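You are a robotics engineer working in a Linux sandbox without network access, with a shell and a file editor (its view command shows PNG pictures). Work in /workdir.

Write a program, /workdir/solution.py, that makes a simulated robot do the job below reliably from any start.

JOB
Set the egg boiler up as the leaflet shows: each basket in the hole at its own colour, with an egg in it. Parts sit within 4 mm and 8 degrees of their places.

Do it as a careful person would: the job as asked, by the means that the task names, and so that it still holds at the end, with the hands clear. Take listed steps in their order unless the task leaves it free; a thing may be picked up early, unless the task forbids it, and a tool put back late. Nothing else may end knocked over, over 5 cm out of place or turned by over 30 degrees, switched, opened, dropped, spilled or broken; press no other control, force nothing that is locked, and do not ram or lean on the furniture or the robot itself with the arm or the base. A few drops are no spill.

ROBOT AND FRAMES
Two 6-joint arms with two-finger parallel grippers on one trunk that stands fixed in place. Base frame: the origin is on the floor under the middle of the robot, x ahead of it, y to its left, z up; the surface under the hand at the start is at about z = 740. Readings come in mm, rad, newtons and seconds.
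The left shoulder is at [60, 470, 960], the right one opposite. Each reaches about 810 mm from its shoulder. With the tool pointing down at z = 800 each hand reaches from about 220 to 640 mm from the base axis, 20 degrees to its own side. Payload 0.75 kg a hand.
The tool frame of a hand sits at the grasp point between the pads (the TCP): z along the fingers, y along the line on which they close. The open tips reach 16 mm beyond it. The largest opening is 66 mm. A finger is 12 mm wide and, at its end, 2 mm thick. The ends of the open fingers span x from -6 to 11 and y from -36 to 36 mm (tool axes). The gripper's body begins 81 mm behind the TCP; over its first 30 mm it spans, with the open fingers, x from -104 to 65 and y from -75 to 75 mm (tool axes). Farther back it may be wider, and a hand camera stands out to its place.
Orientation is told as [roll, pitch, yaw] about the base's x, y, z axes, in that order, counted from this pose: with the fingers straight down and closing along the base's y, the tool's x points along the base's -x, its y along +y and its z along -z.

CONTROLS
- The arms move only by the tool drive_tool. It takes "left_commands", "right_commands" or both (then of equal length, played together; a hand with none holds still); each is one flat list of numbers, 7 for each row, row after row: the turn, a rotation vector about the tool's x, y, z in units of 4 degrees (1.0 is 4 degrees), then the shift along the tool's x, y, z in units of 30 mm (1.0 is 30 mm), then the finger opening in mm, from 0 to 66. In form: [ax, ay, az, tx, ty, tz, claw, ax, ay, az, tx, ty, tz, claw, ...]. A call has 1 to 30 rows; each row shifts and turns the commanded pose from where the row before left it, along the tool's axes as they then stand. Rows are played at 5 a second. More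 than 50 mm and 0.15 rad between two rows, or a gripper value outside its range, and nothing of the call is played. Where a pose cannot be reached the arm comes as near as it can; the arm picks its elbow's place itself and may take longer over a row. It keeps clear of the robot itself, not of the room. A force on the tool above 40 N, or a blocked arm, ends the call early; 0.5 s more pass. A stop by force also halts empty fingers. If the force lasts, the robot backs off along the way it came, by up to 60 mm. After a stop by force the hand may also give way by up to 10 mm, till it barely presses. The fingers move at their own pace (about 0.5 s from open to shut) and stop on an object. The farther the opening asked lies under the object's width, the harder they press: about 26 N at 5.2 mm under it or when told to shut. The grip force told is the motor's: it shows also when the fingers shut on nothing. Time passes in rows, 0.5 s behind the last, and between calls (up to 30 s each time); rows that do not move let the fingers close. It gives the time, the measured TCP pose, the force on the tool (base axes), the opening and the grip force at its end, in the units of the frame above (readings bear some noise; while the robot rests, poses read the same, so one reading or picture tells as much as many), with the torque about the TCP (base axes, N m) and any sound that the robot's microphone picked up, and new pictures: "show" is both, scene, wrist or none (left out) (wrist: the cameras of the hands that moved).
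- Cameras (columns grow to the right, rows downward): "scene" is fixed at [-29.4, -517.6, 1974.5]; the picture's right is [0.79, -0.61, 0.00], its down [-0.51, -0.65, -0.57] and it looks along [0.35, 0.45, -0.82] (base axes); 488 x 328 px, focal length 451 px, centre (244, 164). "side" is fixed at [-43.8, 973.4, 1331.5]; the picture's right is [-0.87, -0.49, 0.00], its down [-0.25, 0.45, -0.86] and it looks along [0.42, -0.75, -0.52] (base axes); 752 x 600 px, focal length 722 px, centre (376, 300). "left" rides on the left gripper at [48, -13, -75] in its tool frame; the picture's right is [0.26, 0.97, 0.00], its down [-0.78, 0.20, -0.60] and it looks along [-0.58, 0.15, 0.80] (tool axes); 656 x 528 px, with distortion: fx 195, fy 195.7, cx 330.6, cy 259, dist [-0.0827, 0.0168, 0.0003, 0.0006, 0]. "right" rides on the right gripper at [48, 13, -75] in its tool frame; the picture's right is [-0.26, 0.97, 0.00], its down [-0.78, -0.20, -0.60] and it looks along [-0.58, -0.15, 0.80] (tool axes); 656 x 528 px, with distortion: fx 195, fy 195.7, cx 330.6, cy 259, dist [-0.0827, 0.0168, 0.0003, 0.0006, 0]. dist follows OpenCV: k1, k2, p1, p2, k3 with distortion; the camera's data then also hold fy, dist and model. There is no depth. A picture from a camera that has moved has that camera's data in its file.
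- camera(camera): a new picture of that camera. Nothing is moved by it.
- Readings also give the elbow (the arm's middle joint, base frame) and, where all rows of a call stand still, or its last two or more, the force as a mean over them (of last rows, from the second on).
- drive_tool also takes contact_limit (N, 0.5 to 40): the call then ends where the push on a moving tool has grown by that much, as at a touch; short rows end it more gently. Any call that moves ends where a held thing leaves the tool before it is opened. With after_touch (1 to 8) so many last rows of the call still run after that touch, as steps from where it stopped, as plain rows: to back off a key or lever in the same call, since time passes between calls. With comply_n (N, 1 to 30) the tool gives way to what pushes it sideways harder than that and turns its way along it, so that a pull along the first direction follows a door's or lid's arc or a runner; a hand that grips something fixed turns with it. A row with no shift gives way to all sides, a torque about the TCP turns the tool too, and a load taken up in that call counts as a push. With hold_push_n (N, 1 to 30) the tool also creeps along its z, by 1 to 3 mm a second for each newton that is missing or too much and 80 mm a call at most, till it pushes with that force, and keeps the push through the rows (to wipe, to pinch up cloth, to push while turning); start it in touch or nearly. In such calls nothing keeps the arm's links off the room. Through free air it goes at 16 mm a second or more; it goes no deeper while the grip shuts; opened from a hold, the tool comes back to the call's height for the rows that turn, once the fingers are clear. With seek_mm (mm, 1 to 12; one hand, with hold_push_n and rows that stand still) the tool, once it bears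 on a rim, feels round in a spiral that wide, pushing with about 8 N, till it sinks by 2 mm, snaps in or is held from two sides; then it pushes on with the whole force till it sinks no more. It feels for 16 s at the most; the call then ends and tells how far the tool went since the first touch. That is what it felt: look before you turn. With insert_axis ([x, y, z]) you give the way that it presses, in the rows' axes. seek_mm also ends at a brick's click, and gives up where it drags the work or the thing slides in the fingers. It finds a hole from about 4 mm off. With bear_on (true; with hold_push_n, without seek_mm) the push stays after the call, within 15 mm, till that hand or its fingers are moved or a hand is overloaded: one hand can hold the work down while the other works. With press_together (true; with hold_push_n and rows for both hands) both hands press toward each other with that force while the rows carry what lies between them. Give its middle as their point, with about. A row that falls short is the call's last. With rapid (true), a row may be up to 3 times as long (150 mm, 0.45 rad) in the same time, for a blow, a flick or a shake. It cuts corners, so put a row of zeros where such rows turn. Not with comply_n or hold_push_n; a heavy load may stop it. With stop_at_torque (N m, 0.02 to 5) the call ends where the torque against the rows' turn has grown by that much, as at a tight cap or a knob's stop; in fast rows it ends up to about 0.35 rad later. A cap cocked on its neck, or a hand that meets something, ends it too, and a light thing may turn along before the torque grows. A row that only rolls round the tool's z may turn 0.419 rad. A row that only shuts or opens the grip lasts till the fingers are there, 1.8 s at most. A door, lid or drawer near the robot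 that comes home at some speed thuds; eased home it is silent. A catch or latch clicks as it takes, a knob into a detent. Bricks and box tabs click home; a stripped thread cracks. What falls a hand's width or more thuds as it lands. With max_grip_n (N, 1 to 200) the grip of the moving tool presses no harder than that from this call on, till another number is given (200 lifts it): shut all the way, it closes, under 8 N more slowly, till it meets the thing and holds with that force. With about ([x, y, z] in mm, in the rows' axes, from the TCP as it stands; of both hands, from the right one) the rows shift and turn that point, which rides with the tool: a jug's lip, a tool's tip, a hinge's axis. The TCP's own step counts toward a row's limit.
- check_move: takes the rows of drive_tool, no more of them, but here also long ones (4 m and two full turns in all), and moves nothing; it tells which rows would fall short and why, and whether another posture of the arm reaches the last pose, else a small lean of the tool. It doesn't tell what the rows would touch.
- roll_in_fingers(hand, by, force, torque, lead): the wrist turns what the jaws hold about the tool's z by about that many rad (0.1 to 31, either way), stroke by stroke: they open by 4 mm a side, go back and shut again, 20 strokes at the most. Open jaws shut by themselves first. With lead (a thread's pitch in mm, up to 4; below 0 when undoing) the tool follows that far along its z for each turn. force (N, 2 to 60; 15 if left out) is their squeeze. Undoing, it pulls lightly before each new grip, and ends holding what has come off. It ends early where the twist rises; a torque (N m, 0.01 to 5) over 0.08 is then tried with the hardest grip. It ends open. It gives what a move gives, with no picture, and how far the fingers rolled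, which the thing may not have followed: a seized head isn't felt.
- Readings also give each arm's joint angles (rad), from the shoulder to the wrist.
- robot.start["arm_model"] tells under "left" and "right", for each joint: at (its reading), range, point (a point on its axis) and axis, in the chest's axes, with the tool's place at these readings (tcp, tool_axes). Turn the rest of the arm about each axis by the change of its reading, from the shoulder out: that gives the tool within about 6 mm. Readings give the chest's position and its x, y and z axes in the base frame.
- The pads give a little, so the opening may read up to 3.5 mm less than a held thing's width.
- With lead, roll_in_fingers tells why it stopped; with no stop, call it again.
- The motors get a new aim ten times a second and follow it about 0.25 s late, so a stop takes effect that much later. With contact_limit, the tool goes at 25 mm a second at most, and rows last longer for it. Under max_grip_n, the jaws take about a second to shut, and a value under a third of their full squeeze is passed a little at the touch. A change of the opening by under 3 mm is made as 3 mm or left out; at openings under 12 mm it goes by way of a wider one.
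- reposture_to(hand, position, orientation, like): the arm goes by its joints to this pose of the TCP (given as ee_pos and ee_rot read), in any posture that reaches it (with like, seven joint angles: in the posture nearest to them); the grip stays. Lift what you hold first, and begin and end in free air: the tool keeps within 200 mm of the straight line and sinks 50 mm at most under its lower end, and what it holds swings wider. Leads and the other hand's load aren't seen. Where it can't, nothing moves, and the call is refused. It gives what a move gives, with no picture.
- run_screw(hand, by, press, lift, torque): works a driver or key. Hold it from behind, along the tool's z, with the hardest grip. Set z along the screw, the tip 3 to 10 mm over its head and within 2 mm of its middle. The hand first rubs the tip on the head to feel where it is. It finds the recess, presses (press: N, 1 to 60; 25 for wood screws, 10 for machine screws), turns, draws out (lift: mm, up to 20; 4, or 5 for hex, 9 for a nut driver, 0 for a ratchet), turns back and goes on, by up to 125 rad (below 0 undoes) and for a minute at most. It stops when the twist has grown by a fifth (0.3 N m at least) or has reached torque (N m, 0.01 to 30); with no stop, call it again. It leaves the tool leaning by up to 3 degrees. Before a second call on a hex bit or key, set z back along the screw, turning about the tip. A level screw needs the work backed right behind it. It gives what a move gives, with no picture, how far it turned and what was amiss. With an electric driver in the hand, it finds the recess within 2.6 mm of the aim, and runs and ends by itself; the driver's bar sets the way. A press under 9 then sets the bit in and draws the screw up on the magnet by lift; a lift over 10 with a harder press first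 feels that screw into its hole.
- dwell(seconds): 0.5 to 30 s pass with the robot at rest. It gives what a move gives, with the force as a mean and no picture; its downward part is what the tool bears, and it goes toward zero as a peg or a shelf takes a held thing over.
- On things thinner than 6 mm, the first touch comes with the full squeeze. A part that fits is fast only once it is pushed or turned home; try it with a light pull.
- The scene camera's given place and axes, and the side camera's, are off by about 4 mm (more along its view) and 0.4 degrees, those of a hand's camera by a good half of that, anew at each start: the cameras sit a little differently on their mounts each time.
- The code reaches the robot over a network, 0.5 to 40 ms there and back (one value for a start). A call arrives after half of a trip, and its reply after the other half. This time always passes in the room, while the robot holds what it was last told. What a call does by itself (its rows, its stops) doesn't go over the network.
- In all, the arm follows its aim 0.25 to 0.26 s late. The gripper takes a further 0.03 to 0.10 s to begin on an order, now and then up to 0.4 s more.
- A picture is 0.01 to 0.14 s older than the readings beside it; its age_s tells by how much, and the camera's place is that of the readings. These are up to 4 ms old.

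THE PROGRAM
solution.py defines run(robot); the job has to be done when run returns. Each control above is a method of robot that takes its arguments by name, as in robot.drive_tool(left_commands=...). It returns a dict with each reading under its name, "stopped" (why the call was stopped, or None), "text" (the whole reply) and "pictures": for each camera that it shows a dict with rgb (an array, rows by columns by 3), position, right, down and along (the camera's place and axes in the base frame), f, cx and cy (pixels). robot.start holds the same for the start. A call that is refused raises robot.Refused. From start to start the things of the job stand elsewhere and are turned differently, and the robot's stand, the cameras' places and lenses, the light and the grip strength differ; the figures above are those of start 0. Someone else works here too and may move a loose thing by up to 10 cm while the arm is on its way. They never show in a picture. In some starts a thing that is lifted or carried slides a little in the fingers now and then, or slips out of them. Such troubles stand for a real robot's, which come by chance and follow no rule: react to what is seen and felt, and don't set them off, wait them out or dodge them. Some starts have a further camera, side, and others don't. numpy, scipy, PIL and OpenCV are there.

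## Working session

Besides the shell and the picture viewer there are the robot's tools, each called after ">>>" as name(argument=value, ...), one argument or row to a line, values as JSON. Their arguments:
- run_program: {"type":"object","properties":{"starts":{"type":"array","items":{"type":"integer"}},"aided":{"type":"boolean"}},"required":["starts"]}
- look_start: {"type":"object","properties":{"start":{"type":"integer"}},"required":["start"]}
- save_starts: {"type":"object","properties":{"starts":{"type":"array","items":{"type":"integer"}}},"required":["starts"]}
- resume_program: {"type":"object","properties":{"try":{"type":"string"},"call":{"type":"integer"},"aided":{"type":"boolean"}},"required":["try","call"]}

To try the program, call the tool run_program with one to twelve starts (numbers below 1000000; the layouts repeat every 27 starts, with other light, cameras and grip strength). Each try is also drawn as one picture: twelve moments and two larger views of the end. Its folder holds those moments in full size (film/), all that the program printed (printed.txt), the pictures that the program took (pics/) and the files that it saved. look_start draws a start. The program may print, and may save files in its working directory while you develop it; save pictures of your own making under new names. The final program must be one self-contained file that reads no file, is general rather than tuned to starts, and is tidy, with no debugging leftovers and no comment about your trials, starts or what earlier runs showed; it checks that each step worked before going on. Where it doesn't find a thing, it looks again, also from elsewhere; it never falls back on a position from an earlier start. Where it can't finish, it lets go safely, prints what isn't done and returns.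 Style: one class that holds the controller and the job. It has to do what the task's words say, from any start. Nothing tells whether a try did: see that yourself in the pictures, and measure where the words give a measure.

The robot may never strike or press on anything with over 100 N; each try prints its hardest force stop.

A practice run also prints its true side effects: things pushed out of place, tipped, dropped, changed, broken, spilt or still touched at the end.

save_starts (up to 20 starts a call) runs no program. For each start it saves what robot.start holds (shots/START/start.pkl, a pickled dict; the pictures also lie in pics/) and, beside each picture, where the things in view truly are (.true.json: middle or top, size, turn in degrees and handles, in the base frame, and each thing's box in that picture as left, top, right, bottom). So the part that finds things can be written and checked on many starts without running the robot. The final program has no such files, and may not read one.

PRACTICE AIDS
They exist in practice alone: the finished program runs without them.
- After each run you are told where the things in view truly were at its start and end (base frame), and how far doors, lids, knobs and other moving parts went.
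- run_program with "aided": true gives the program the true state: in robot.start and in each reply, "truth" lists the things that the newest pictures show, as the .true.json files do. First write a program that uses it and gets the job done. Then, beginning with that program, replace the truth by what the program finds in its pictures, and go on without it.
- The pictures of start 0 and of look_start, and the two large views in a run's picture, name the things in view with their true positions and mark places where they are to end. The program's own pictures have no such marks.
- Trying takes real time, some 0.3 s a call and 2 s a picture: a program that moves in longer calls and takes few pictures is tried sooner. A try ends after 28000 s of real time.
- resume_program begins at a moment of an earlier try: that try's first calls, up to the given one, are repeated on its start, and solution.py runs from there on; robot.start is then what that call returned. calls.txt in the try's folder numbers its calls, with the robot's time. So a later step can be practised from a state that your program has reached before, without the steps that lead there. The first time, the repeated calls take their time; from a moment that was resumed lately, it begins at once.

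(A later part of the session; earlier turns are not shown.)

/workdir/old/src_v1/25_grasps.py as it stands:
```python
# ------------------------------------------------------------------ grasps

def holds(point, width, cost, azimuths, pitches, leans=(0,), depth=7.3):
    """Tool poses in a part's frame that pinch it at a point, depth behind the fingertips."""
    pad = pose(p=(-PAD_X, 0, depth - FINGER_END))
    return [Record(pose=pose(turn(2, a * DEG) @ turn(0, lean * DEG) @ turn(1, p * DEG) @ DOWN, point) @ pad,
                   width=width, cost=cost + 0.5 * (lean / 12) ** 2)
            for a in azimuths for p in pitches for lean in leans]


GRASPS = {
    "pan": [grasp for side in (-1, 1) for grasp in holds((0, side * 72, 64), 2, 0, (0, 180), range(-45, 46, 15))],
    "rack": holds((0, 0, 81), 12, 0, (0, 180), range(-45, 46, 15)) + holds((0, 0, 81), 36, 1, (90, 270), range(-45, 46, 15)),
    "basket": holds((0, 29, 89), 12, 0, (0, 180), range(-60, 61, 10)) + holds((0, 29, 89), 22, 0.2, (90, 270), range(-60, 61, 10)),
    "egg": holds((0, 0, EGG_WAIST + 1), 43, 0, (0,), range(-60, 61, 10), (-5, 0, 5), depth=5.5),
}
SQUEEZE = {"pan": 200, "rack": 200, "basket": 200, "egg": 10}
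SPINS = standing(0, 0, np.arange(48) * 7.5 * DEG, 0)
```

```bash
cd /workdir && cat src/25_grasps.py src/50_belief.py
```

```text
# ------------------------------------------------------------------ how parts rest and how they are held

def spins(count, span=360):
    return standing(0, 0, np.arange(count) * span * DEG / count, 0)


def holds(point, width, cost, azimuths, pitches, leans=(0,), depth=7.3):
    """Tool poses in a part's frame that pinch it at a point, depth behind the fingertips."""
    pad = pose(p=(-PAD_X, 0, depth - FINGER_END))
    return [Record(pose=pose(turn(2, a * DEG) @ turn(0, lean * DEG) @ turn(1, p * DEG) @ DOWN, point) @ pad,
                   width=width, cost=cost + min(0.5 * (lean / 12) ** 2, 1))
            for a in azimuths for p in pitches for lean in leans]


def headroom(tools, rim):
    """How far tools have to rise for their fingertips to be at the height rim or over it."""
    return np.maximum(rim - spot(tools, (PAD_X, 0, FINGER_END))[..., 2], 0)


def egg_holds(rise, depth, cost, pitches, leans=(-5, 0, 5)):
    width = round(2 * np.hypot(EGG_RADIUS * np.cos(leans[0] * DEG), EGG_LENGTH / 2 * np.sin(leans[0] * DEG)))
    return holds((0, 0, EGG_WAIST + rise), width, cost, (0,), pitches, leans, depth)


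GRASPS = {
    "pan": [grasp for side in (-1, 1) for grasp in holds((0, side * 71.5, 63), 3, 0, (0, 180), range(-45, 46, 5), depth=15)],
    "rack": holds((0, 0, 81), 12, 0, (0, 180), range(-45, 46, 15)) + holds((0, 0, 81), 36, 1, (90, 270), range(-45, 46, 15)),
    "basket": holds((0, 29, 89), 12, 0, (0, 180), range(-60, 61, 10)) + holds((0, 29, 89), 22, 0.5, (90, 270), range(-60, 61, 10)),
    "egg": egg_holds(0.5, 4.5, 0, range(-110, 111, 10)),
}
# Further grasps for tight places, for the end of the reach and for parts that have fallen over.
MAKESHIFTS = {
    "basket": (holds((0, 26, 89), 22, 1, (90, 270), range(-130, 131, 10), (-12, 0, 12), depth=5)
               + holds((0, 0, 16), 50, 3, (50, 70, 90, 110, 130, 230, 250, 270, 290, 310), range(-130, 131, 10), depth=6)),
    "egg": (egg_holds(0.5, 4.5, 0, range(-105, 106, 10)) + egg_holds(5, 4.5, 0.4, range(-60, 61, 5))
            + egg_holds(5, -2, 2, range(-60, 61, 5)) + egg_holds(5, -7, 4, range(-60, 61, 5))
            + egg_holds(0.5, 4.5, 0.3, range(120, 241, 10)) + egg_holds(0.5, -4, 3, range(0, 360, 10), (0,))
            + [grasp for lean in (15, 30, 50, 75) for grasp in egg_holds(1.5, 6, 0.5, range(0, 360, 12), (-lean, lean))]),
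}
SQUEEZE = {"pan": 200, "rack": 200, "basket": 200, "egg": 10}
WEIGHT = {"pan": 0.25, "rack": 0.12, "basket": 0.02, "egg": 0.06}
CONTENTS = {"boiler": ("pan", "rack", "basket", "egg"), "pan": ("rack", "basket", "egg"), "rack": ("basket", "egg"),
            "basket": ("egg",), "flat": ("egg",)}
FLOORS = {"boiler": BOILER_FLOOR, "pan": PAN_FLOOR, "basket": BASKET_FLOOR, "flat": CUP_FLOOR}
# The play of a held part: how far it slides in mm, and how far it rocks between the pads in degrees.
PLAY = {"pan": (0.05, 2.0), "rack": (1.0, 0.3), "basket": (1.0, 0.1), "egg": (1.0, 0.7)}
LYING = {"egg": pose(turn(1, 97 * DEG), 21.3 * UP) @ pose(p=-EGG_LENGTH / 2 * UP),
         "basket": pose(turn(0, -82.5 * DEG), 23.5 * UP) @ pose(p=-10 * UP)}

# The poses that each part may have in the boiler's frame once it is set up.
HOMES = {"pan": shifted(spins(2), BOILER_FLOOR * UP), "rack": shifted(spins(2), (BOILER_FLOOR + PAN_FLOOR) * UP),
         **{colour: standing(HOLE_X * i, HOLE_Y * j, [np.pi * (j < 0)], BOILER_FLOOR + PAN_FLOOR) for colour, (i, j) in SEATS.items()}}
HOMES["egg"] = shifted(np.concatenate([HOMES[colour] for colour in SEATS]), BASKET_FLOOR * UP)

# For each kind: the mesh of the search in mm, the height of a point that shows its colour, and its poses at rest.
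SEARCH = {
    "boiler": (14, 30, spins(36)), "leaflet": (24, 100, spins(45)[29:40]), "pan": (14, 30, spins(18, 180)),
    "rack": (12, 15, spins(20, 180)), "flat": (12, 10, spins(20, 180)), "basket": (5, 18, spins(36)),
    "egg": (5, 25, np.concatenate([spins(1), spins(6, 180) @ LYING["egg"]])),
}


# ------------------------------------------------------------------ the controller and the job

ARM_DOUBT = np.r_[np.array([0.6, 0.5, 0.5, 2.5, 2.5, 2.5]) * DEG, 8, 8, 4, 0.3 * DEG, 0.3 * DEG, 0]
SAG = np.array([0, 2.8, 1.6, 15, 11, 0]) * 1e-3
FRICTION = np.array([1.5, 12, 5.5, 2.2, 2.2, 2.5]) * 1e-3
PARKED = np.array([0.0, -0.45, 1.7, 0.0, 1.55, 0.0])
LANDMARKS = ("boiler", "pan", "rack", "red", "yellow", "green", "blue", "purple")
LOOKOUTS = [lattice(x, (170, 370, 570, -20, -190, -360), TABLE) for x in (460, 660, 310)]
REGRIP_COST, SLIDE_COST, AWKWARD = 2.5, 0.3, 9.0
LIMITS = {"moves": 12, "insertions": 3, "touch-ups": 5, "searches": 6}
# Tolerances across, in height, in tilt and in turn: of the job, to build on a part, to leave it for now and for good.
ASKED = np.array([4.0, 4.0, 8 * DEG, 8 * DEG])
SEATED = np.array([8.0, 4.5, 7 * DEG, 30 * DEG])
NEAT = {"rack": (2.0, *SEATED[1:]), "basket": (3.3, *SEATED[1:3], 6 * DEG)}
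FINAL = {"rack": (3.2, *SEATED[1:]), "basket": (2.8, *SEATED[1:3], 5.5 * DEG)}
SINK = {"pan": 2.5, "rack": 1.0, "basket": 0.0, "egg": 1.0}
LEEWAY = {"pan": 12.0, "rack": 9.0, "basket": 8.0, "egg": 6.0}
CLOSE_ABOVE, BEARING, STRAIN, SHUT = 24.0, 7.0, 4.5, 1.0
GOOD_MATCH, POOR_MATCH, NO_MATCH = 0.55, 0.45, 0.3


def doubt(across, height, tilt, yaw):
    """The covariance of a pose, from standard deviations in mm and degrees."""
    return np.diag([across, across, height, tilt * DEG, tilt * DEG, yaw * DEG]) ** 2


AT_REST, ADRIFT = doubt(4, 0.3, 0.3, 6), doubt(5, 5, 8, 8)


class EggBoilerJob:
    """Tracks the parts and the errors of arms and cameras in one Kalman filter, and does the job.

    A step that does not work out raises a RuntimeError; the job is then planned anew from what is seen.
    """

    def __init__(self, robot):
        self.robot = robot
        self.reading = robot.start
        self.covariance = np.zeros((0, 0))
        self.arms, self.cameras, self.things, self.tries = {}, {}, {}, Counter()
        for hand in HANDS:
            self.arms[hand] = Record(slot=self.add_slot(np.diag(ARM_DOUBT) ** 2), error=np.zeros(12), load=None, opening=66.0,
                                     goal=self.joints(hand), pictured=self.joints(hand), aim=None, anchored=False,
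                                     drag=np.zeros(6), trim=np.zeros(6))
        for name, picture in robot.start["pictures"].items():
            axes = np.column_stack([picture["right"], picture["down"], picture["along"]])
            mount = pose(Rotation.from_matrix(axes).as_matrix(), picture["position"])
            if name in HANDS:
                mount = inverse(self.read_tool(name)) @ mount
            spread = doubt(1.5, 2, 0.2, 0.2) if name in HANDS else doubt(5, 5, 0.4, 0.4)
            self.cameras[name] = Record(slot=self.add_slot(spread), pose=mount, gain=1.0, oriented=name not in HANDS)
        self.jitter = Record(slot=self.add_slot(np.zeros((6, 6))), pose=np.eye(4))
        for name in [*LANDMARKS, *(f"egg {k + 1}" for k in range(len(SEATS))), "flat", "white", "leaflet"]:
            look = name.split()[0]
            self.things[name] = Record(name=name, kind="basket" if name in SEATS else look, shape=SHAPES[look],
                                       slot=self.add_slot(np.zeros((6, 6))), pose=None, lost=True, holder=None,
                                       source=None, grips=[], missed=False, vague=False, gone=False, shown=0.0, match=0.0)

    # -------------------------------------------------------------- belief

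    def add_slot(self, covariance):
        size = len(self.covariance)
        self.covariance = np.pad(self.covariance, (0, len(covariance)))
        self.covariance[size:, size:] = covariance
        return slice(size, size + len(covariance))

    def believe(self, item, T, covariance):
        """Starts the estimate of a pose afresh."""
        item.pose = T
        item.lost = item.missed = item.gone = False
        self.covariance[item.slot] = self.covariance[:, item.slot] = 0
        self.loosen(item, covariance)

    def loosen(self, item, covariance):
        self.covariance[item.slot, item.slot] += covariance

    def correct(self, step):
        for arm in self.arms.values():
            arm.error = arm.error + step[arm.slot]
        for item in [*self.cameras.values(), self.jitter, *self.known()]:
            item.pose = nudged(item.pose, step[item.slot])

    def known(self, kind=None):
        return [thing for thing in self.things.values() if not thing.lost and kind in (None, thing.kind)]

    def where(self, thing):
        return self.tool(thing.holder) @ thing.pose if thing.holder else thing.pose

    def covers(self, thing, points, margin=0.0):
        """Which points lie over or under a thing."""
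        return (np.abs(apply(inverse(self.where(thing)), points)[:, :2]) < thing.shape.half + margin).all(1)

    def contents(self, base):
        """The things that stand in another one."""
        return [thing for thing in self.things.values()
                if thing.kind in CONTENTS.get(base.kind, ()) and thing.pose is not None and base.pose is not None
                and not thing.holder and self.covers(base, thing.pose[None, :3, 3])[0]]

    def relocate(self, thing, T, covariance):
        """Believes a thing to be elsewhere, and what stands in it to have gone along."""
        for content in [] if thing.holder else self.contents(thing):
            self.believe(content, T @ inverse(thing.pose) @ content.pose, doubt(2, 0.5, 0.5, 2))
        self.believe(thing, T, covariance)

    def jostle(self, thing, covariance):
        """Allows that a thing has been pushed, along with what stands in it."""
        G = np.zeros((len(self.covariance), 6))
        for rider in [thing, *self.contents(thing)]:
            G[rider.slot] = transport((rider.pose - thing.pose)[:3, 3])
        self.covariance += G @ covariance @ G.T

    def assume(self, thing, T, covariance, base=None):
        """Takes it as measured that a thing has the pose T, which rides on the thing base if there is one."""
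        H, P = np.zeros((6, len(self.covariance))), self.covariance
        H[:, thing.slot] = np.eye(6)
        if base:
            H[:, base.slot] = -transport((T - base.pose)[:3, 3])
        gain = P @ H.T @ np.linalg.inv(H @ P @ H.T + covariance)
        self.correct(gain @ difference(T, thing.pose))
        self.covariance = P - gain @ H @ P

    def floor_under(self, thing, points):
        """The height at which a thing would stand at each of these points."""
        heights = np.full(len(points), TABLE)
        for base in self.known():
            if base.kind in FLOORS and thing.kind in CONTENTS[base.kind] and not base.holder:
                heights = np.maximum(heights, self.covers(base, points) * (base.pose[2, 3] + FLOORS[base.kind]))
        return heights

    def resting(self, thing, T, within=4.5):
        """The pose T set flat on what is under it, or None if it is far from that."""
        floor = self.floor_under(thing, T[None, :3, 3])[0]
        return standing(*T[:2, 3], yaw_of(T), floor) if abs(T[2, 3] - floor) < within and tilt_of(T) < 1.6 * within * DEG else None

    def level(self, thing, within=4.5):
        """Takes a thing that seems to stand nearly flat to stand quite so."""
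        T = self.resting(thing, thing.pose, within)
        if T is not None:
            self.assume(thing, T, AT_REST + doubt(100, 0, 0, 100))

    def homes(self, thing):
        return self.things["boiler"].pose @ HOMES[thing.name.split()[0]]

    def misfit(self, thing):
        """How far a part is from its place in the boiler: across, in height, in tilt and in turn."""
        off = min(inverse(self.homes(thing)) @ self.where(thing), key=lambda T: np.hypot(*T[:2, 3]) + abs(yaw_of(T)))
        return np.abs([np.hypot(*off[:2, 3]), off[2, 3], tilt_of(off), yaw_of(off) * (thing.kind != "egg")])

    def seated(self, thing, tolerance=SEATED):
        loose = thing.kind in GRASPS and not (thing.lost or thing.holder or self.things["boiler"].lost)
        return loose and (self.misfit(thing) < tolerance).all()

    @staticmethod
    def slack(thing, share):
        """The covariance of a held part's sliding and swivelling between the pads."""
        slide, rock = PLAY[thing.kind]
        G = transport(thing.pose[:3, 3] - PINCH) * share * np.array([slide, 0.1, slide, rock * DEG, 2 * DEG, rock * DEG / 2])
        return G @ G.T

    def age(self):
        """Lets the belief allow for what may have changed since the last picture."""
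        for hand, arm in self.arms.items():
            q = self.joints(hand)
            stretched = abs(stretch_of(q) - stretch_of(arm.pictured))
            share = min(np.abs(q - arm.pictured).max(), 0.5) + stretched * (80 * np.linalg.norm(arm.error[3:5])) ** 2
            self.loosen(arm, np.diag(0.015 * ARM_DOUBT) ** 2 + share * block_diag(np.zeros((6, 6)), doubt(1, 0.3, 0.03, 0.07)))
            arm.pictured = q
        for thing in self.known():
            push = doubt(0.4, 0.01, 0.01, 25 / thing.shape.half.max())
            if thing.holder:
                self.loosen(thing, self.slack(thing, 0.4))
            elif any(np.linalg.norm((self.tool(hand) - thing.pose)[:3, 3]) < 180 for hand in HANDS):
                self.jostle(thing, push)
                if self.seated(thing):
                    home = min(self.homes(thing), key=lambda T: np.linalg.norm(T - thing.pose))
                    free_turn = doubt(0, 1, 1, 1e4 * (thing.kind in ("basket", "egg")))
                    if thing.kind == "egg":
                        home = pose(thing.pose[:3, :3], home[:3, 3])
                    self.assume(thing, home, 60 * push + free_turn, self.things["boiler"])

    def read_tool(self, hand):
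        R = Rotation.from_euler("xyz", self.reading[hand + "_ee_rot"]).as_matrix() @ DOWN
        return pose(R, self.reading[hand + "_ee_pos"])

    def joints(self, hand):
        return np.delete(self.reading[hand + "_joint angles"], 2) * JOINT_SIGN[hand]

    def width(self, hand):
        return self.reading[hand + "_gripper_width"]

    def footing(self, hand):
        """How the whole arm stands off its nominal place."""
        shoulder = pose(p=SHOULDER[hand])
        return nudged(shoulder, self.arms[hand].error[6:]) @ inverse(shoulder)

    def tool(self, hand, q=None):
        """The true tool pose at the joint readings q (the present ones if left out)."""
        q = self.joints(hand) if q is None else q
        return self.footing(hand) @ forward(hand, q + self.arms[hand].error[:6])

    def posture(self, hand, T):
        """The joint readings at which the tool truly has the pose T."""
        return backward(hand, inverse(self.footing(hand)) @ T) - self.arms[hand].error[:6]

    def near_posture(self, hand, T, like, elbow=JOINT_LOW[2]):
        """A posture within the joints' range for the tool pose T. The tool leans rather than straighten the elbow further."""
        tip = pose(p=self.tip(hand))
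        for _ in range(60):
            q = self.posture(hand, T)
            if q[2] > elbow:
                break
            lean = 0.005 * unit(np.cross(T[:3, 2], T[:3, 3] - SHOULDER[hand]))
            T = nudged(T @ tip, np.r_[0, 0, 0, lean]) @ inverse(tip)
        q[5] = like[5] + (q[5] - like[5] + np.pi) % (2 * np.pi) - np.pi
        return np.clip(q, JOINT_LOW - 0.04, JOINT_HIGH + 0.025)

    def tip(self, hand):
        """The point that has to be led exactly, in the tool frame: between the pads, or the foot of the load."""
        load = self.arms[hand].load
        return load.pose[:3, 3] if load else PINCH

    # -------------------------------------------------------------- tracking

    def picture(self, name):
        return self.robot.camera(camera=name)["pictures"][name]

    def develop(self, name, picture):
        """A view: a picture, white-balanced on the table top, with its colour maps and the robot's readings."""
        rgb = np.asarray(picture["rgb"], np.float32)
        lens = Record(fx=picture["f"], fy=picture.get("fy", picture["f"]), cx=picture["cx"], cy=picture["cy"],
                      dist=picture.get("dist", np.zeros(5)), width=rgb.shape[1],
                      height=rgb.shape[0] * (0.86 if name in HANDS else 1))
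        view = Record(name=name, lens=lens, jitter=np.eye(4), postures={hand: self.joints(hand) for hand in HANDS},
                      widths={hand: self.width(hand) for hand in HANDS})
        self.situate(view)
        pixels, inside = project(lens, view.camera, lattice(range(260, 800, 10), range(-450, 750, 10), TABLE))
        colours = sample(rgb, pixels)[inside]
        greenish = colours[(colours[:, 1] > 0.54 * (colours[:, 0] + colours[:, 2])) & (colours[:, 1] > 50)]
        camera = self.cameras[name]
        if len(greenish) > 100:
            camera.gain = (TABLE_RGB / np.median(greenish, 0)).astype(np.float32)
        rgb = cv2.GaussianBlur(rgb * camera.gain, (0, 0), 0.6)
        view.tone, view.maps = np.sqrt(rgb + 4), colour_maps(rgb)
        return view

    def situate(self, view):
        """Notes in a view where its camera and the robot's parts are believed to have been."""
        view.tools, view.robot, bends = {}, [], []
        for hand, q in view.postures.items():
            T = view.tools[hand] = self.tool(hand, q) @ (view.jitter if hand == view.name else np.eye(4))
            for side, look in FINGERS.items():
                watched = hand == view.name and self.arms[hand].opening > 0
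                view.robot.append((None, Record(solids=look.solids, edges=look.edges if watched else []),
                                   T @ pose(p=(0, side * view.widths[hand] / 2, 0))))
            if hand != view.name:
                view.robot.append((None, Record(solids=PALM + [LENS_BOX[hand]], edges=[]), T))
            bends.append([SHOULDER[hand] - 130 * UP, *arm_chain(hand, q)[2][1:4]])
        view.arm_points = np.linspace(np.array(bends)[:, :-1], np.array(bends)[:, 1:], 8).reshape(-1, 3)
        view.camera = view.tools.get(view.name, np.eye(4)) @ self.cameras[view.name].pose

    def scenery(self, view, but=None):
        """All that a view may show, as (thing or None, shape, pose)."""
        return [(thing, thing.shape, view.tools.get(thing.holder, np.eye(4)) @ thing.pose)
                for thing in self.known() if thing is not but] + view.robot

    def sensitivity(self, view, thing):
        """How the state moves a thing (None: the camera's fingers) as a view shows it, as a twist."""
        def twist(origin, R=np.eye(3)):
            return np.block([[R, np.cross(origin, R.T).T], [np.zeros((3, 3)), R]])

        def of_arm(hand):
            G = np.zeros((6, len(self.covariance)))
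            if hand in HANDS:
                arm = self.arms[hand]
                _, axes, points = arm_chain(hand, view.postures[hand] + arm.error[:6])
                G[:, arm.slot] = np.hstack([np.vstack([np.cross(points, axes).T, axes.T]), twist(SHOULDER[hand])])
                if hand == view.name:
                    G[:, self.jitter.slot] = twist(view.tools[hand][:3, 3], view.tools[hand][:3, :3])
            return G

        def of_item(item, hand):
            G, parent = of_arm(hand), view.tools.get(hand, np.eye(4))
            G[:, item.slot] = twist((parent @ item.pose)[:3, 3], parent[:3, :3])
            return G

        moved = of_item(thing, thing.holder) if thing else of_arm(view.name)
        return moved - of_item(self.cameras[view.name], view.name)

    def track(self, view, rounds=ROUNDS):
        """Fits the belief to the edges in a view. Notes for each thing how much of it shows, and how well."""
        self.believe(self.jitter, view.jitter, doubt(0.4, 0.4, 0.1, 0.1))
        self.situate(view)
        things = self.known()
        prior, moved = self.covariance, np.zeros(len(self.covariance))
        trust = np.ones(len(self.scenery(view)))
        for shares in rounds if things else ():
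            items = self.scenery(view)
            edges = outline(view, items, [k for k, item in enumerate(items) if item[1] is not SHAPES["leaflet"]])
            screws = np.c_[edges.pulls, np.cross(edges.points, edges.pulls)]
            rows = np.zeros((len(screws), len(prior)))
            for k in set(edges.owners):
                rows[edges.owners == k] = screws[edges.owners == k] @ self.sensitivity(view, items[k][0])
            candidates = edge_candidates(view, edges, search_reach(rows, prior, shares[0]))
            step, self.covariance, found = align(rows, edges.weights * trust[edges.owners], *candidates, prior, moved, shares)
            self.correct(step)
            moved, view.jitter = moved + step, self.jitter.pose
            self.situate(view)
            for k, thing in enumerate(things):
                weights = edges.weights * (edges.owners == k)
                thing.shown, thing.match = weights.sum(), agreement(found, weights, edges.telling)
                trust[k] = ramp(thing.match, 0.15, 0.35)
            view.edges, view.found = edges, found  # DEBUG
        for thing in things:
            if thing.shown > 20:
                thing.missed = thing.match < (GOOD_MATCH if thing.missed else NO_MATCH)

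    def fit(self, thing, T, prior, views):
        """Fits one thing's pose to the edges in some views, which may disagree a little. The belief stays as it is."""
        joint = block_diag(prior, np.eye(3 * len(views)) * (len(views) > 1) * 0.7)
        moved = np.zeros(len(joint))
        for shares in ROUNDS:
            parts = []
            for view, own, offset in zip(views, np.eye(len(views)), moved[6:].reshape(-1, 3)):
                parent = view.tools.get(thing.holder, np.eye(4))
                edges = outline(view, [(thing, thing.shape, parent @ shifted(T, offset))] + self.scenery(view, thing), [0])
                pulls = edges.pulls @ parent[:3, :3]
                rows = np.c_[pulls, np.cross(apply(inverse(parent), edges.points) - T[:3, 3], pulls), np.kron(own, pulls)]
                candidates = edge_candidates(view, edges, search_reach(rows, joint, shares[0]))
                parts.append((rows, edges.weights, edges.telling, *candidates))
            rows, weights, telling, offsets, quality = (np.concatenate(column) for column in zip(*parts))
            step, _, found = align(rows, weights, offsets, quality, joint, moved, shares)
            T, moved = nudged(T, step[:6]), moved + step
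        close = (quality * np.exp(-2 * (offsets - (rows @ step)[:, None]) ** 2)).max(1)
        return Record(pose=T, prior=prior, shown=weights.sum(), match=agreement(found, weights, telling),
                      closeness=weights @ close / (weights.sum() + 1))
```

```bash
cd /workdir && cat src/55_find.py src/60_motion.py
```

```text
    # -------------------------------------------------------------- finding

    def calibrate(self, hand):
        """Finds where a hand's camera sits, from the outline of the fingers at several openings."""
        shifts = 0.6 * lattice(range(-13, 14), range(-13, 14), range(-20, 21))
        camera, scores = self.cameras[hand], np.zeros(len(shifts))
        for opening in (66, 48, 30):
            self.grip(hand, opening)
            view = self.develop(hand, self.picture(hand))
            edges = outline(view, view.robot, range(len(view.robot)))
            scores += sharpness(view, edges, pose(p=-shifts @ view.tools[hand][:3, :3].T))
            self.park(hand)
        self.note("mount", hand, shifts[scores.argmax()], scores.max())
        self.believe(camera, shifted(camera.pose, shifts[scores.argmax()]), doubt(0.3, 0.5, 0.2, 0.2))

    def orient(self, view):
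        """Finds roughly how far a wrist is off its readings, from the things already known."""
        hand, items = view.name, self.scenery(view)
        edges = outline(view, items, range(len(self.known())))
        _, axes, points = arm_chain(hand, self.joints(hand))
        errors = lattice(*[range(-9, 10)] * 3) * DEG
        moves = pose(Rotation.from_rotvec(-errors @ axes[3:]).as_matrix(), points[3]) @ pose(p=-points[3])
        if edges.weights.sum() > 150:
            self.arms[hand].error[3:6] += errors[(contrast(view, edges, moves, 7) - 300 * (errors ** 2).sum(1)).argmax()]
            self.cameras[hand].oriented = True

    def sites(self, thing, views, reach):
        """Points on the table, or on what stands there, over which the views leave room for a thing."""
        mesh, height, _ = SEARCH[thing.kind]
        sites = lattice(np.arange(210 + thing.shape.half.min(), 900, mesh), range(-530, 790, mesh), TABLE)
        if reach:
            sites = sites[np.linalg.norm((sites - thing.pose[:3, 3])[:, :2], axis=1) < reach]
        for other in self.known():
            nested = thing.kind in CONTENTS.get(other.kind, ()) or other.kind in CONTENTS.get(thing.kind, ())
            nested = nested and any(part.kind == "flat" or self.tries["moves", part.name] for part in (thing, other))
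            if not (other is thing or other.holder or nested):
                local = apply(inverse(other.pose), sites + 15 * UP)
                sites = sites[distance_to(other.shape.solids[0], local) > 0.5 * thing.shape.half.min()]
        sites[:, 2] = self.floor_under(thing, sites)
        if reach:
            sites = np.vstack([sites, sites[sites[:, 2] > TABLE] + 14 * UP])
        likely, empty = np.zeros((2, len(sites)))
        for view in views:
            colour = view.maps[thing.shape.edges[0].colour] if thing.kind in ("basket", "egg") else 1 - view.maps["table"]
            pixels, inside = project(view.lens, view.camera, sites + height * UP)
            likely += inside & (sample(cv2.blur(colour, (5, 5)), pixels) > 0.3)
            empty += inside & (sample(cv2.blur(view.maps["table"], (5, 5)), pixels) > 0.85)
        return sites[(likely > 0) & (empty < 0.4 * likely)]

    def guesses(self, thing, views, reach, count=6):
        """The few distinct poses at rest that best suit the colours in the views."""
        mesh, _, rests = SEARCH[thing.kind]
        if thing.kind == "basket" and self.tries["searches", thing.name]:
            rests = np.concatenate([rests, rests @ LYING["basket"]])
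        sites = self.sites(thing, views, reach)

        def best_move(T, moves, margin):
            scores = sum(contrast(view, outline(view, [(thing, thing.shape, T)], [0], False), moves, margin) for view in views)
            return scores.max(), moves[scores.argmax()] @ T

        ranked, chosen = [], []
        _, tiles = np.unique(sites[:, :2] // (14 * mesh), axis=0, return_inverse=True)
        for tile in set(tiles.ravel()):
            here = sites[tiles.ravel() == tile]
            ranked += [best_move(shifted(rest, here.mean(0)), pose(p=here - here.mean(0)), 0.65 * mesh) for rest in rests]
        for score, T in sorted(ranked, key=lambda entry: -entry[0]):
            if score > 1 and len(chosen) < count and all(np.abs(difference(T, other) / ([25] * 3 + [0.35] * 3)).max() > 1 for other in chosen):
                chosen.append(T)
        x, y, yaw = lattice(*[np.linspace(-0.6, 0.6, 7)] * 3).T
        return [best_move(T, standing(T[0, 3] + mesh * x, T[1, 3] + mesh * y, 10 * DEG * yaw, T[2, 3]) @ pose(p=-T[:3, 3]),
                          2 + 0.12 * mesh)[1] for T in chosen]

    def find(self, thing, views, reach=None):
        """Searches the views for a thing, within reach of its last place or anywhere. Tells whether it was found."""
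        for view in views:
            self.situate(view)
        starts, fits = [], []
        for T in self.guesses(thing, views, reach) + [thing.pose] * bool(reach):
            flat = self.resting(thing, T)
            if flat is not None:
                starts.append((flat, AT_REST + doubt(0, 3 * (thing.kind == "egg"), 0, 0), 0.08))
            if flat is None or reach:
                starts.append((T, ADRIFT, 0))
        for T, prior, bonus in starts:
            fit = self.fit(thing, T, prior, views)
            if POOR_MATCH < fit.match < 0.7:
                fit = self.fit(thing, fit.pose, prior, views)
            self.note("guess", thing.name, fit.pose[:3, 3], yaw_of(fit.pose) / DEG, tilt_of(fit.pose) / DEG, fit.shown, fit.match)
            taken = any(other is not thing and np.linalg.norm(spot(fit.pose - self.where(other), 25 * UP)) < 30
                        for other in self.known(thing.kind))
            if fit.match > GOOD_MATCH and fit.shown > {"egg": 3.5, "basket": 8}.get(thing.kind, 35) and not taken:
                fits.append(((fit.match - POOR_MATCH + bonus) * np.sqrt(fit.shown), fit))
        if fits:
            best = max(fits, key=lambda entry: entry[0])[1]
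            self.relocate(thing, best.pose, best.prior + doubt(20 / len(views) ** 2, 0, 0, 0))
            thing.vague = thing.kind == "egg" and len(views) == 1 or tilt_of(best.pose) > 5 * DEG
            self.note("found", thing.name, best.pose[:3, 3], yaw_of(best.pose) / DEG, tilt_of(best.pose) / DEG, best.shown, best.match)
        return bool(fits)

    def catch_up(self, load, view):
        """Finds a load again that has slid down between the pads or, being the pan, swung about them."""
        def swung(R):
            return pose(R, PINCH - R @ spot(inverse(load.pose), PINCH))

        swings = load.kind == "pan"
        if swings:
            turns = Rotation.from_rotvec(0.2 * lattice((-1, 0, 1), (-1, 0, 1), 0)).as_matrix()
            starts = [(swung(R @ load.pose[:3, :3]), 2) for R in turns]
        else:
            down = unit(-view.tools[load.holder][2, :3] * [1, 0, 1])
            starts = [(shifted(load.pose, slide * down), share) for slide, share in ((0, 4), (6, 2), (12, 2), (6, 8))]
        still, *slid = (self.fit(load, T, self.slack(load, share), [view]) for T, share in [(load.pose, 0.7), *starts])
        best = max(slid, key=lambda fit: fit.closeness * (fit.shown > 0.7 * still.shown))
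        if swings:
            best = self.fit(load, swung(best.pose[:3, :3]), self.slack(load, 1), [view])
        if best.closeness > still.closeness + 0.06 and best.match > max(still.match + 0.03, GOOD_MATCH - 0.1 * swings):
            self.note("slid", load.name, still.match, best.match, still.closeness, best.closeness, difference(best.pose, load.pose) / [1, 1, 1, DEG, DEG, DEG])
            self.believe(load, best.pose, self.slack(load, 1))

    def absorb(self, name, picture, sought=()):
        """Brings the belief up to date with a fresh picture, and searches it for those of the sought that are missing."""
        self.age()
        view = self.develop(name, picture)
        if self.known() and not self.cameras[name].oriented:
            self.orient(view)
        if name in HANDS and self.arms[name].load:
            self.catch_up(self.arms[name].load, view)
        self.track(view)
        matches = [thing.match for thing in self.known() if thing.shown > 10 and not thing.holder]
        if name in HANDS and len(matches) > 2 and np.median(matches) < NO_MATCH:
            self.note("astray", name)
            self.loosen(self.arms[name], np.diag(0.5 * ARM_DOUBT) ** 2)
            self.track(view)
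        for thing in self.things.values():
            if thing.name in sought and (thing.lost or thing.missed) and self.find(thing, [view]):
                self.track(view, ROUNDS[-1:])
        self.note_view(view)
        return view

    def look(self, name, sought=()):
        return self.absorb(name, self.picture(name), sought)

    def peek(self, point, distance, earlier=(), sought=()):
        """Looks at a point with the nearest free hand, from another side than the earlier views. Gives all the views."""
        hand = min((hand for hand in HANDS if not self.arms[hand].load), key=lambda hand: np.linalg.norm(point - SHOULDER[hand]))
        station = self.station(None, shifted(spins(16), point))
        aims = [aim for share in (1, 1.5, 2) for aim in holds((0, 0, 0), 52, 3 * share, (0,), range(-60, 61, 15), depth=-share * distance)]
        tools = station.poses[:, None] @ np.array([aim.pose for aim in aims])
        postures = self.posture(hand, tools)
        cost = self.costs(hand, None, station, aims) + 0.15 * np.abs(postures[..., 5])
        sights = unit(spot(tools, self.cameras[hand].pose[:3, 3]) - point)
        for view in earlier:
            cost += 2 * np.exp(6 * (sights @ unit(view.camera[:3, 3] - point) - 1))
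        if not np.isfinite(cost.min()):
            return list(earlier)
        self.arms[hand].opening = 66.0
        self.travel(hand, postures.reshape(-1, 6)[cost.argmin()])
        return [*earlier, self.look(hand, sought)]

    def survey(self, points):
        """Looks over the table at these points and searches the views together for what is lost."""
        for hand in HANDS:
            self.park(hand)
        unseen = [name for name in LANDMARKS if self.things[name].pose is None]
        views = [self.look(name, unseen) for name in self.cameras if name not in HANDS]
        for point in points:
            views += self.peek(point, 270, sought=unseen)
        self.compare(views)

    def compare(self, views):
        for view in views:
            self.situate(view)
        for thing in self.known():
            if thing.name in LANDMARKS and not self.tries["moves", thing.name]:
                fit = self.fit(thing, thing.pose, AT_REST, views)
                shift = np.abs(apply(fit.pose - thing.pose, thing.shape.corners)).max()
                thing.lost = fit.shown > 14 and (fit.match < GOOD_MATCH or shift > 4)
        found = [thing for thing in self.things.values()
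                 if thing.lost and (thing.pose is not None and self.find(thing, views, 200) or self.find(thing, views))]
        for view in views:
            self.track(view, ROUNDS[1:])
        for thing in found:
            self.level(thing)

    def seek(self, thing):
        """Looks for a missing thing, first at its last place, then around it and then all over the table."""
        self.tries["searches", thing.name] += 1
        self.note("seek", thing.name, thing.lost, thing.shown, thing.match)
        if not thing.lost:
            self.inspect(thing)
        nearby = [] if thing.pose is None else [ring(70, TABLE, *thing.pose[:2, 3], n=3)]
        for points in nearby + LOOKOUTS[1:] + LOOKOUTS[:1]:
            if thing.lost:
                self.survey(points)
        thing.gone = thing.lost

    def circle(self, point, distance):
        """Views of a point from three sides."""
        views = [self.look(hand) for hand in HANDS if self.arms[hand].load]
        for _ in range(3):
            views = self.peek(point, distance, views)
        return views

    def inspect(self, thing):
        """Finds out from close by how a thing stands or lies."""
        views = self.circle(spot(thing.pose, thing.shape.corners.mean(0)), 70 if thing.kind == "egg" else 130)
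        thing.lost = True
        if views and self.find(thing, views, 50):
            if thing.kind == "egg":
                self.discern(thing, views)
            for view in views:
                self.track(view, ROUNDS[-1:])
            self.level(thing)
        thing.missed = thing.vague = False

    def discern(self, egg, views):
        """Finds which end of an egg is its point."""
        centre = pose(p=EGG_LENGTH / 2 * UP)
        fits = []
        for tilt in range(0, 360, 45):
            T = egg.pose @ centre @ pose(turn(1, tilt * DEG)) @ inverse(centre)
            for _ in range(2):
                fits.append(self.fit(egg, T, doubt(8, 8, 20, 20), views))
                T = fits[-1].pose
        best = max(fits, key=lambda fit: fit.closeness + 0.05 * (tilt_of(fit.pose) < 30 * DEG))
        self.note("inspect", egg.name, [(int(tilt_of(f.pose) / DEG), int(100 * f.closeness)) for f in fits[1::2]])
        self.believe(egg, best.pose, ADRIFT)

    # -------------------------------------------------------------- moving

    def command_for(self, hand, q):
        """The pose to command so that the arm, for all its sag and friction, comes to the posture q."""
        arm = self.arms[hand]
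        T, axes, points = arm_chain(hand, q)
        masses = [(0.8, 0.3 * points[1] + 0.7 * points[2], 2), (0.73, 0.38 * points[2] + 0.62 * points[3], 3),
                  (0.8, spot(T, (-8, 0, -110)), 6)]
        if arm.load:
            masses.append((WEIGHT[arm.load.kind], spot(T @ arm.load.pose, 25 * UP), 6))
        torque = np.zeros(6)
        for mass, centre, n in masses:
            torque[:n] += (np.cross(centre - points[:n], -9.81e-3 * mass * UP) * axes[:n]).sum(1)
        return forward(hand, q - SAG * torque + FRICTION * arm.drag)

    def anchor(self, hand):
        """Makes the arm's commanded pose known by commanding a pose outright."""
        arm = self.arms[hand]
        arm.goal, arm.trim, arm.drag = self.joints(hand), np.zeros(6), np.zeros(6)
        arm.aim = self.command_for(hand, arm.goal)
        try:
            self.reading = self.robot.reposture_to(
                hand=hand, position=arm.aim[:3, 3].tolist(), like=np.insert(arm.goal * JOINT_SIGN[hand], 2, 0).tolist(),
                orientation=Rotation.from_matrix(arm.aim[:3, :3] @ DOWN).as_euler("xyz").tolist())
            arm.anchored = not self.reading["stopped"]
        except self.robot.Refused:
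            arm.anchored = False

    def rebase(self, hand):
        """Lets the next move count from where the arm has really got to."""
        arm = self.arms[hand]
        arm.goal = self.joints(hand)
        arm.trim = difference(arm.aim, self.command_for(hand, arm.goal))

    def play(self, hand, aims, **options):
        """Commands these poses, one a row."""
        arm, rows = self.arms[hand], []
        for aim in aims:
            step = difference(aim, arm.aim)
            count = int(max(np.linalg.norm(step[:3]) / 48, np.linalg.norm(step[3:]) / 0.145)) + 1
            for _ in range(count):
                shift, twist = step.reshape(2, 3) @ arm.aim[:3, :3] / count
                rows.append([*twist / (4 * DEG), *shift / 30, arm.opening])
                arm.aim = nudged(arm.aim, step / count)
        for first in range(0, len(rows), 30):
            commands = {hand + "_commands": np.ravel(rows[first:first + 30]).tolist()}
            self.reading = self.robot.drive_tool(**commands, **options)
            if self.reading["stopped"] or "out of reach" in self.reading["text"]:
                self.note("STOP", self.reading["text"][:300])
                arm.anchored = False
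            if self.reading["stopped"]:
                arm.aim, arm.drag = self.read_tool(hand), np.zeros(6)
                self.rebase(hand)
                raise RuntimeError(self.reading["stopped"])

    def follow(self, hand, postures, **options):
        """Leads the arm through postures, one a row."""
        arm, aims = self.arms[hand], []
        for k, q in enumerate(postures):
            heading = postures[min(k + 1, len(postures) - 1)] - arm.goal
            arm.drag = np.where(np.abs(heading) > 0.0016, np.sign(heading), arm.drag)
            arm.trim = arm.trim * np.exp(-np.abs(q - arm.goal).max() / 0.5)
            arm.goal = q
            aims.append(nudged(self.command_for(hand, q), arm.trim))
        self.play(hand, aims, **options)

    def glide(self, hand, tools, stride=10):
        """Leads the tool from where it is through poses that lie close together."""
        self.rebase(hand)
        postures = [self.arms[hand].goal]
        for T in tools:
            postures.append(self.near_posture(hand, T, postures[-1]))
        self.follow(hand, paced(hand, postures, stride))

    def inch(self, hand, T):
        """Takes the tool's tip the last bit toward where the pose T has it.

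        The way across is left to the wrist, so that the stiffer joints need not turn back.
        """
        here, tip = self.tool(hand), self.tip(hand)
        lever = spot(here, tip) - spot(here, -HAND * UP)
        goal = spot(here, tip) + spot(T - here, tip) * [0.65, 0.65, 1]
        across = (goal - spot(here, tip)) * [1, 1, 0]
        swing = np.cross(lever, across - UP * (across @ lever) / lever[2]) / (lever @ lever)
        here = nudged(here, np.r_[0, 0, 0, swing])
        self.glide(hand, [shifted(here, goal - spot(here, tip))])
        self.note_hop(hand, T)

    def travel(self, hand, goal):
        """Takes an arm to a posture through free air, the other arm being parked first."""
        for other in HANDS:
            if other != hand:
                self.park(other)
        self.follow(hand, self.passage(hand, goal))
        if not self.arms[hand].anchored:
            self.anchor(hand)

    def park(self, hand):
        if np.abs(self.arms[hand].goal - PARKED).max() > 0.1:
            self.follow(hand, self.passage(hand, PARKED))

    def grip(self, hand, opening, **options):
        arm = self.arms[hand]
        arm.opening = float(np.clip(opening, 0, 66))
        self.follow(hand, [arm.goal] * 2, **options)
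```

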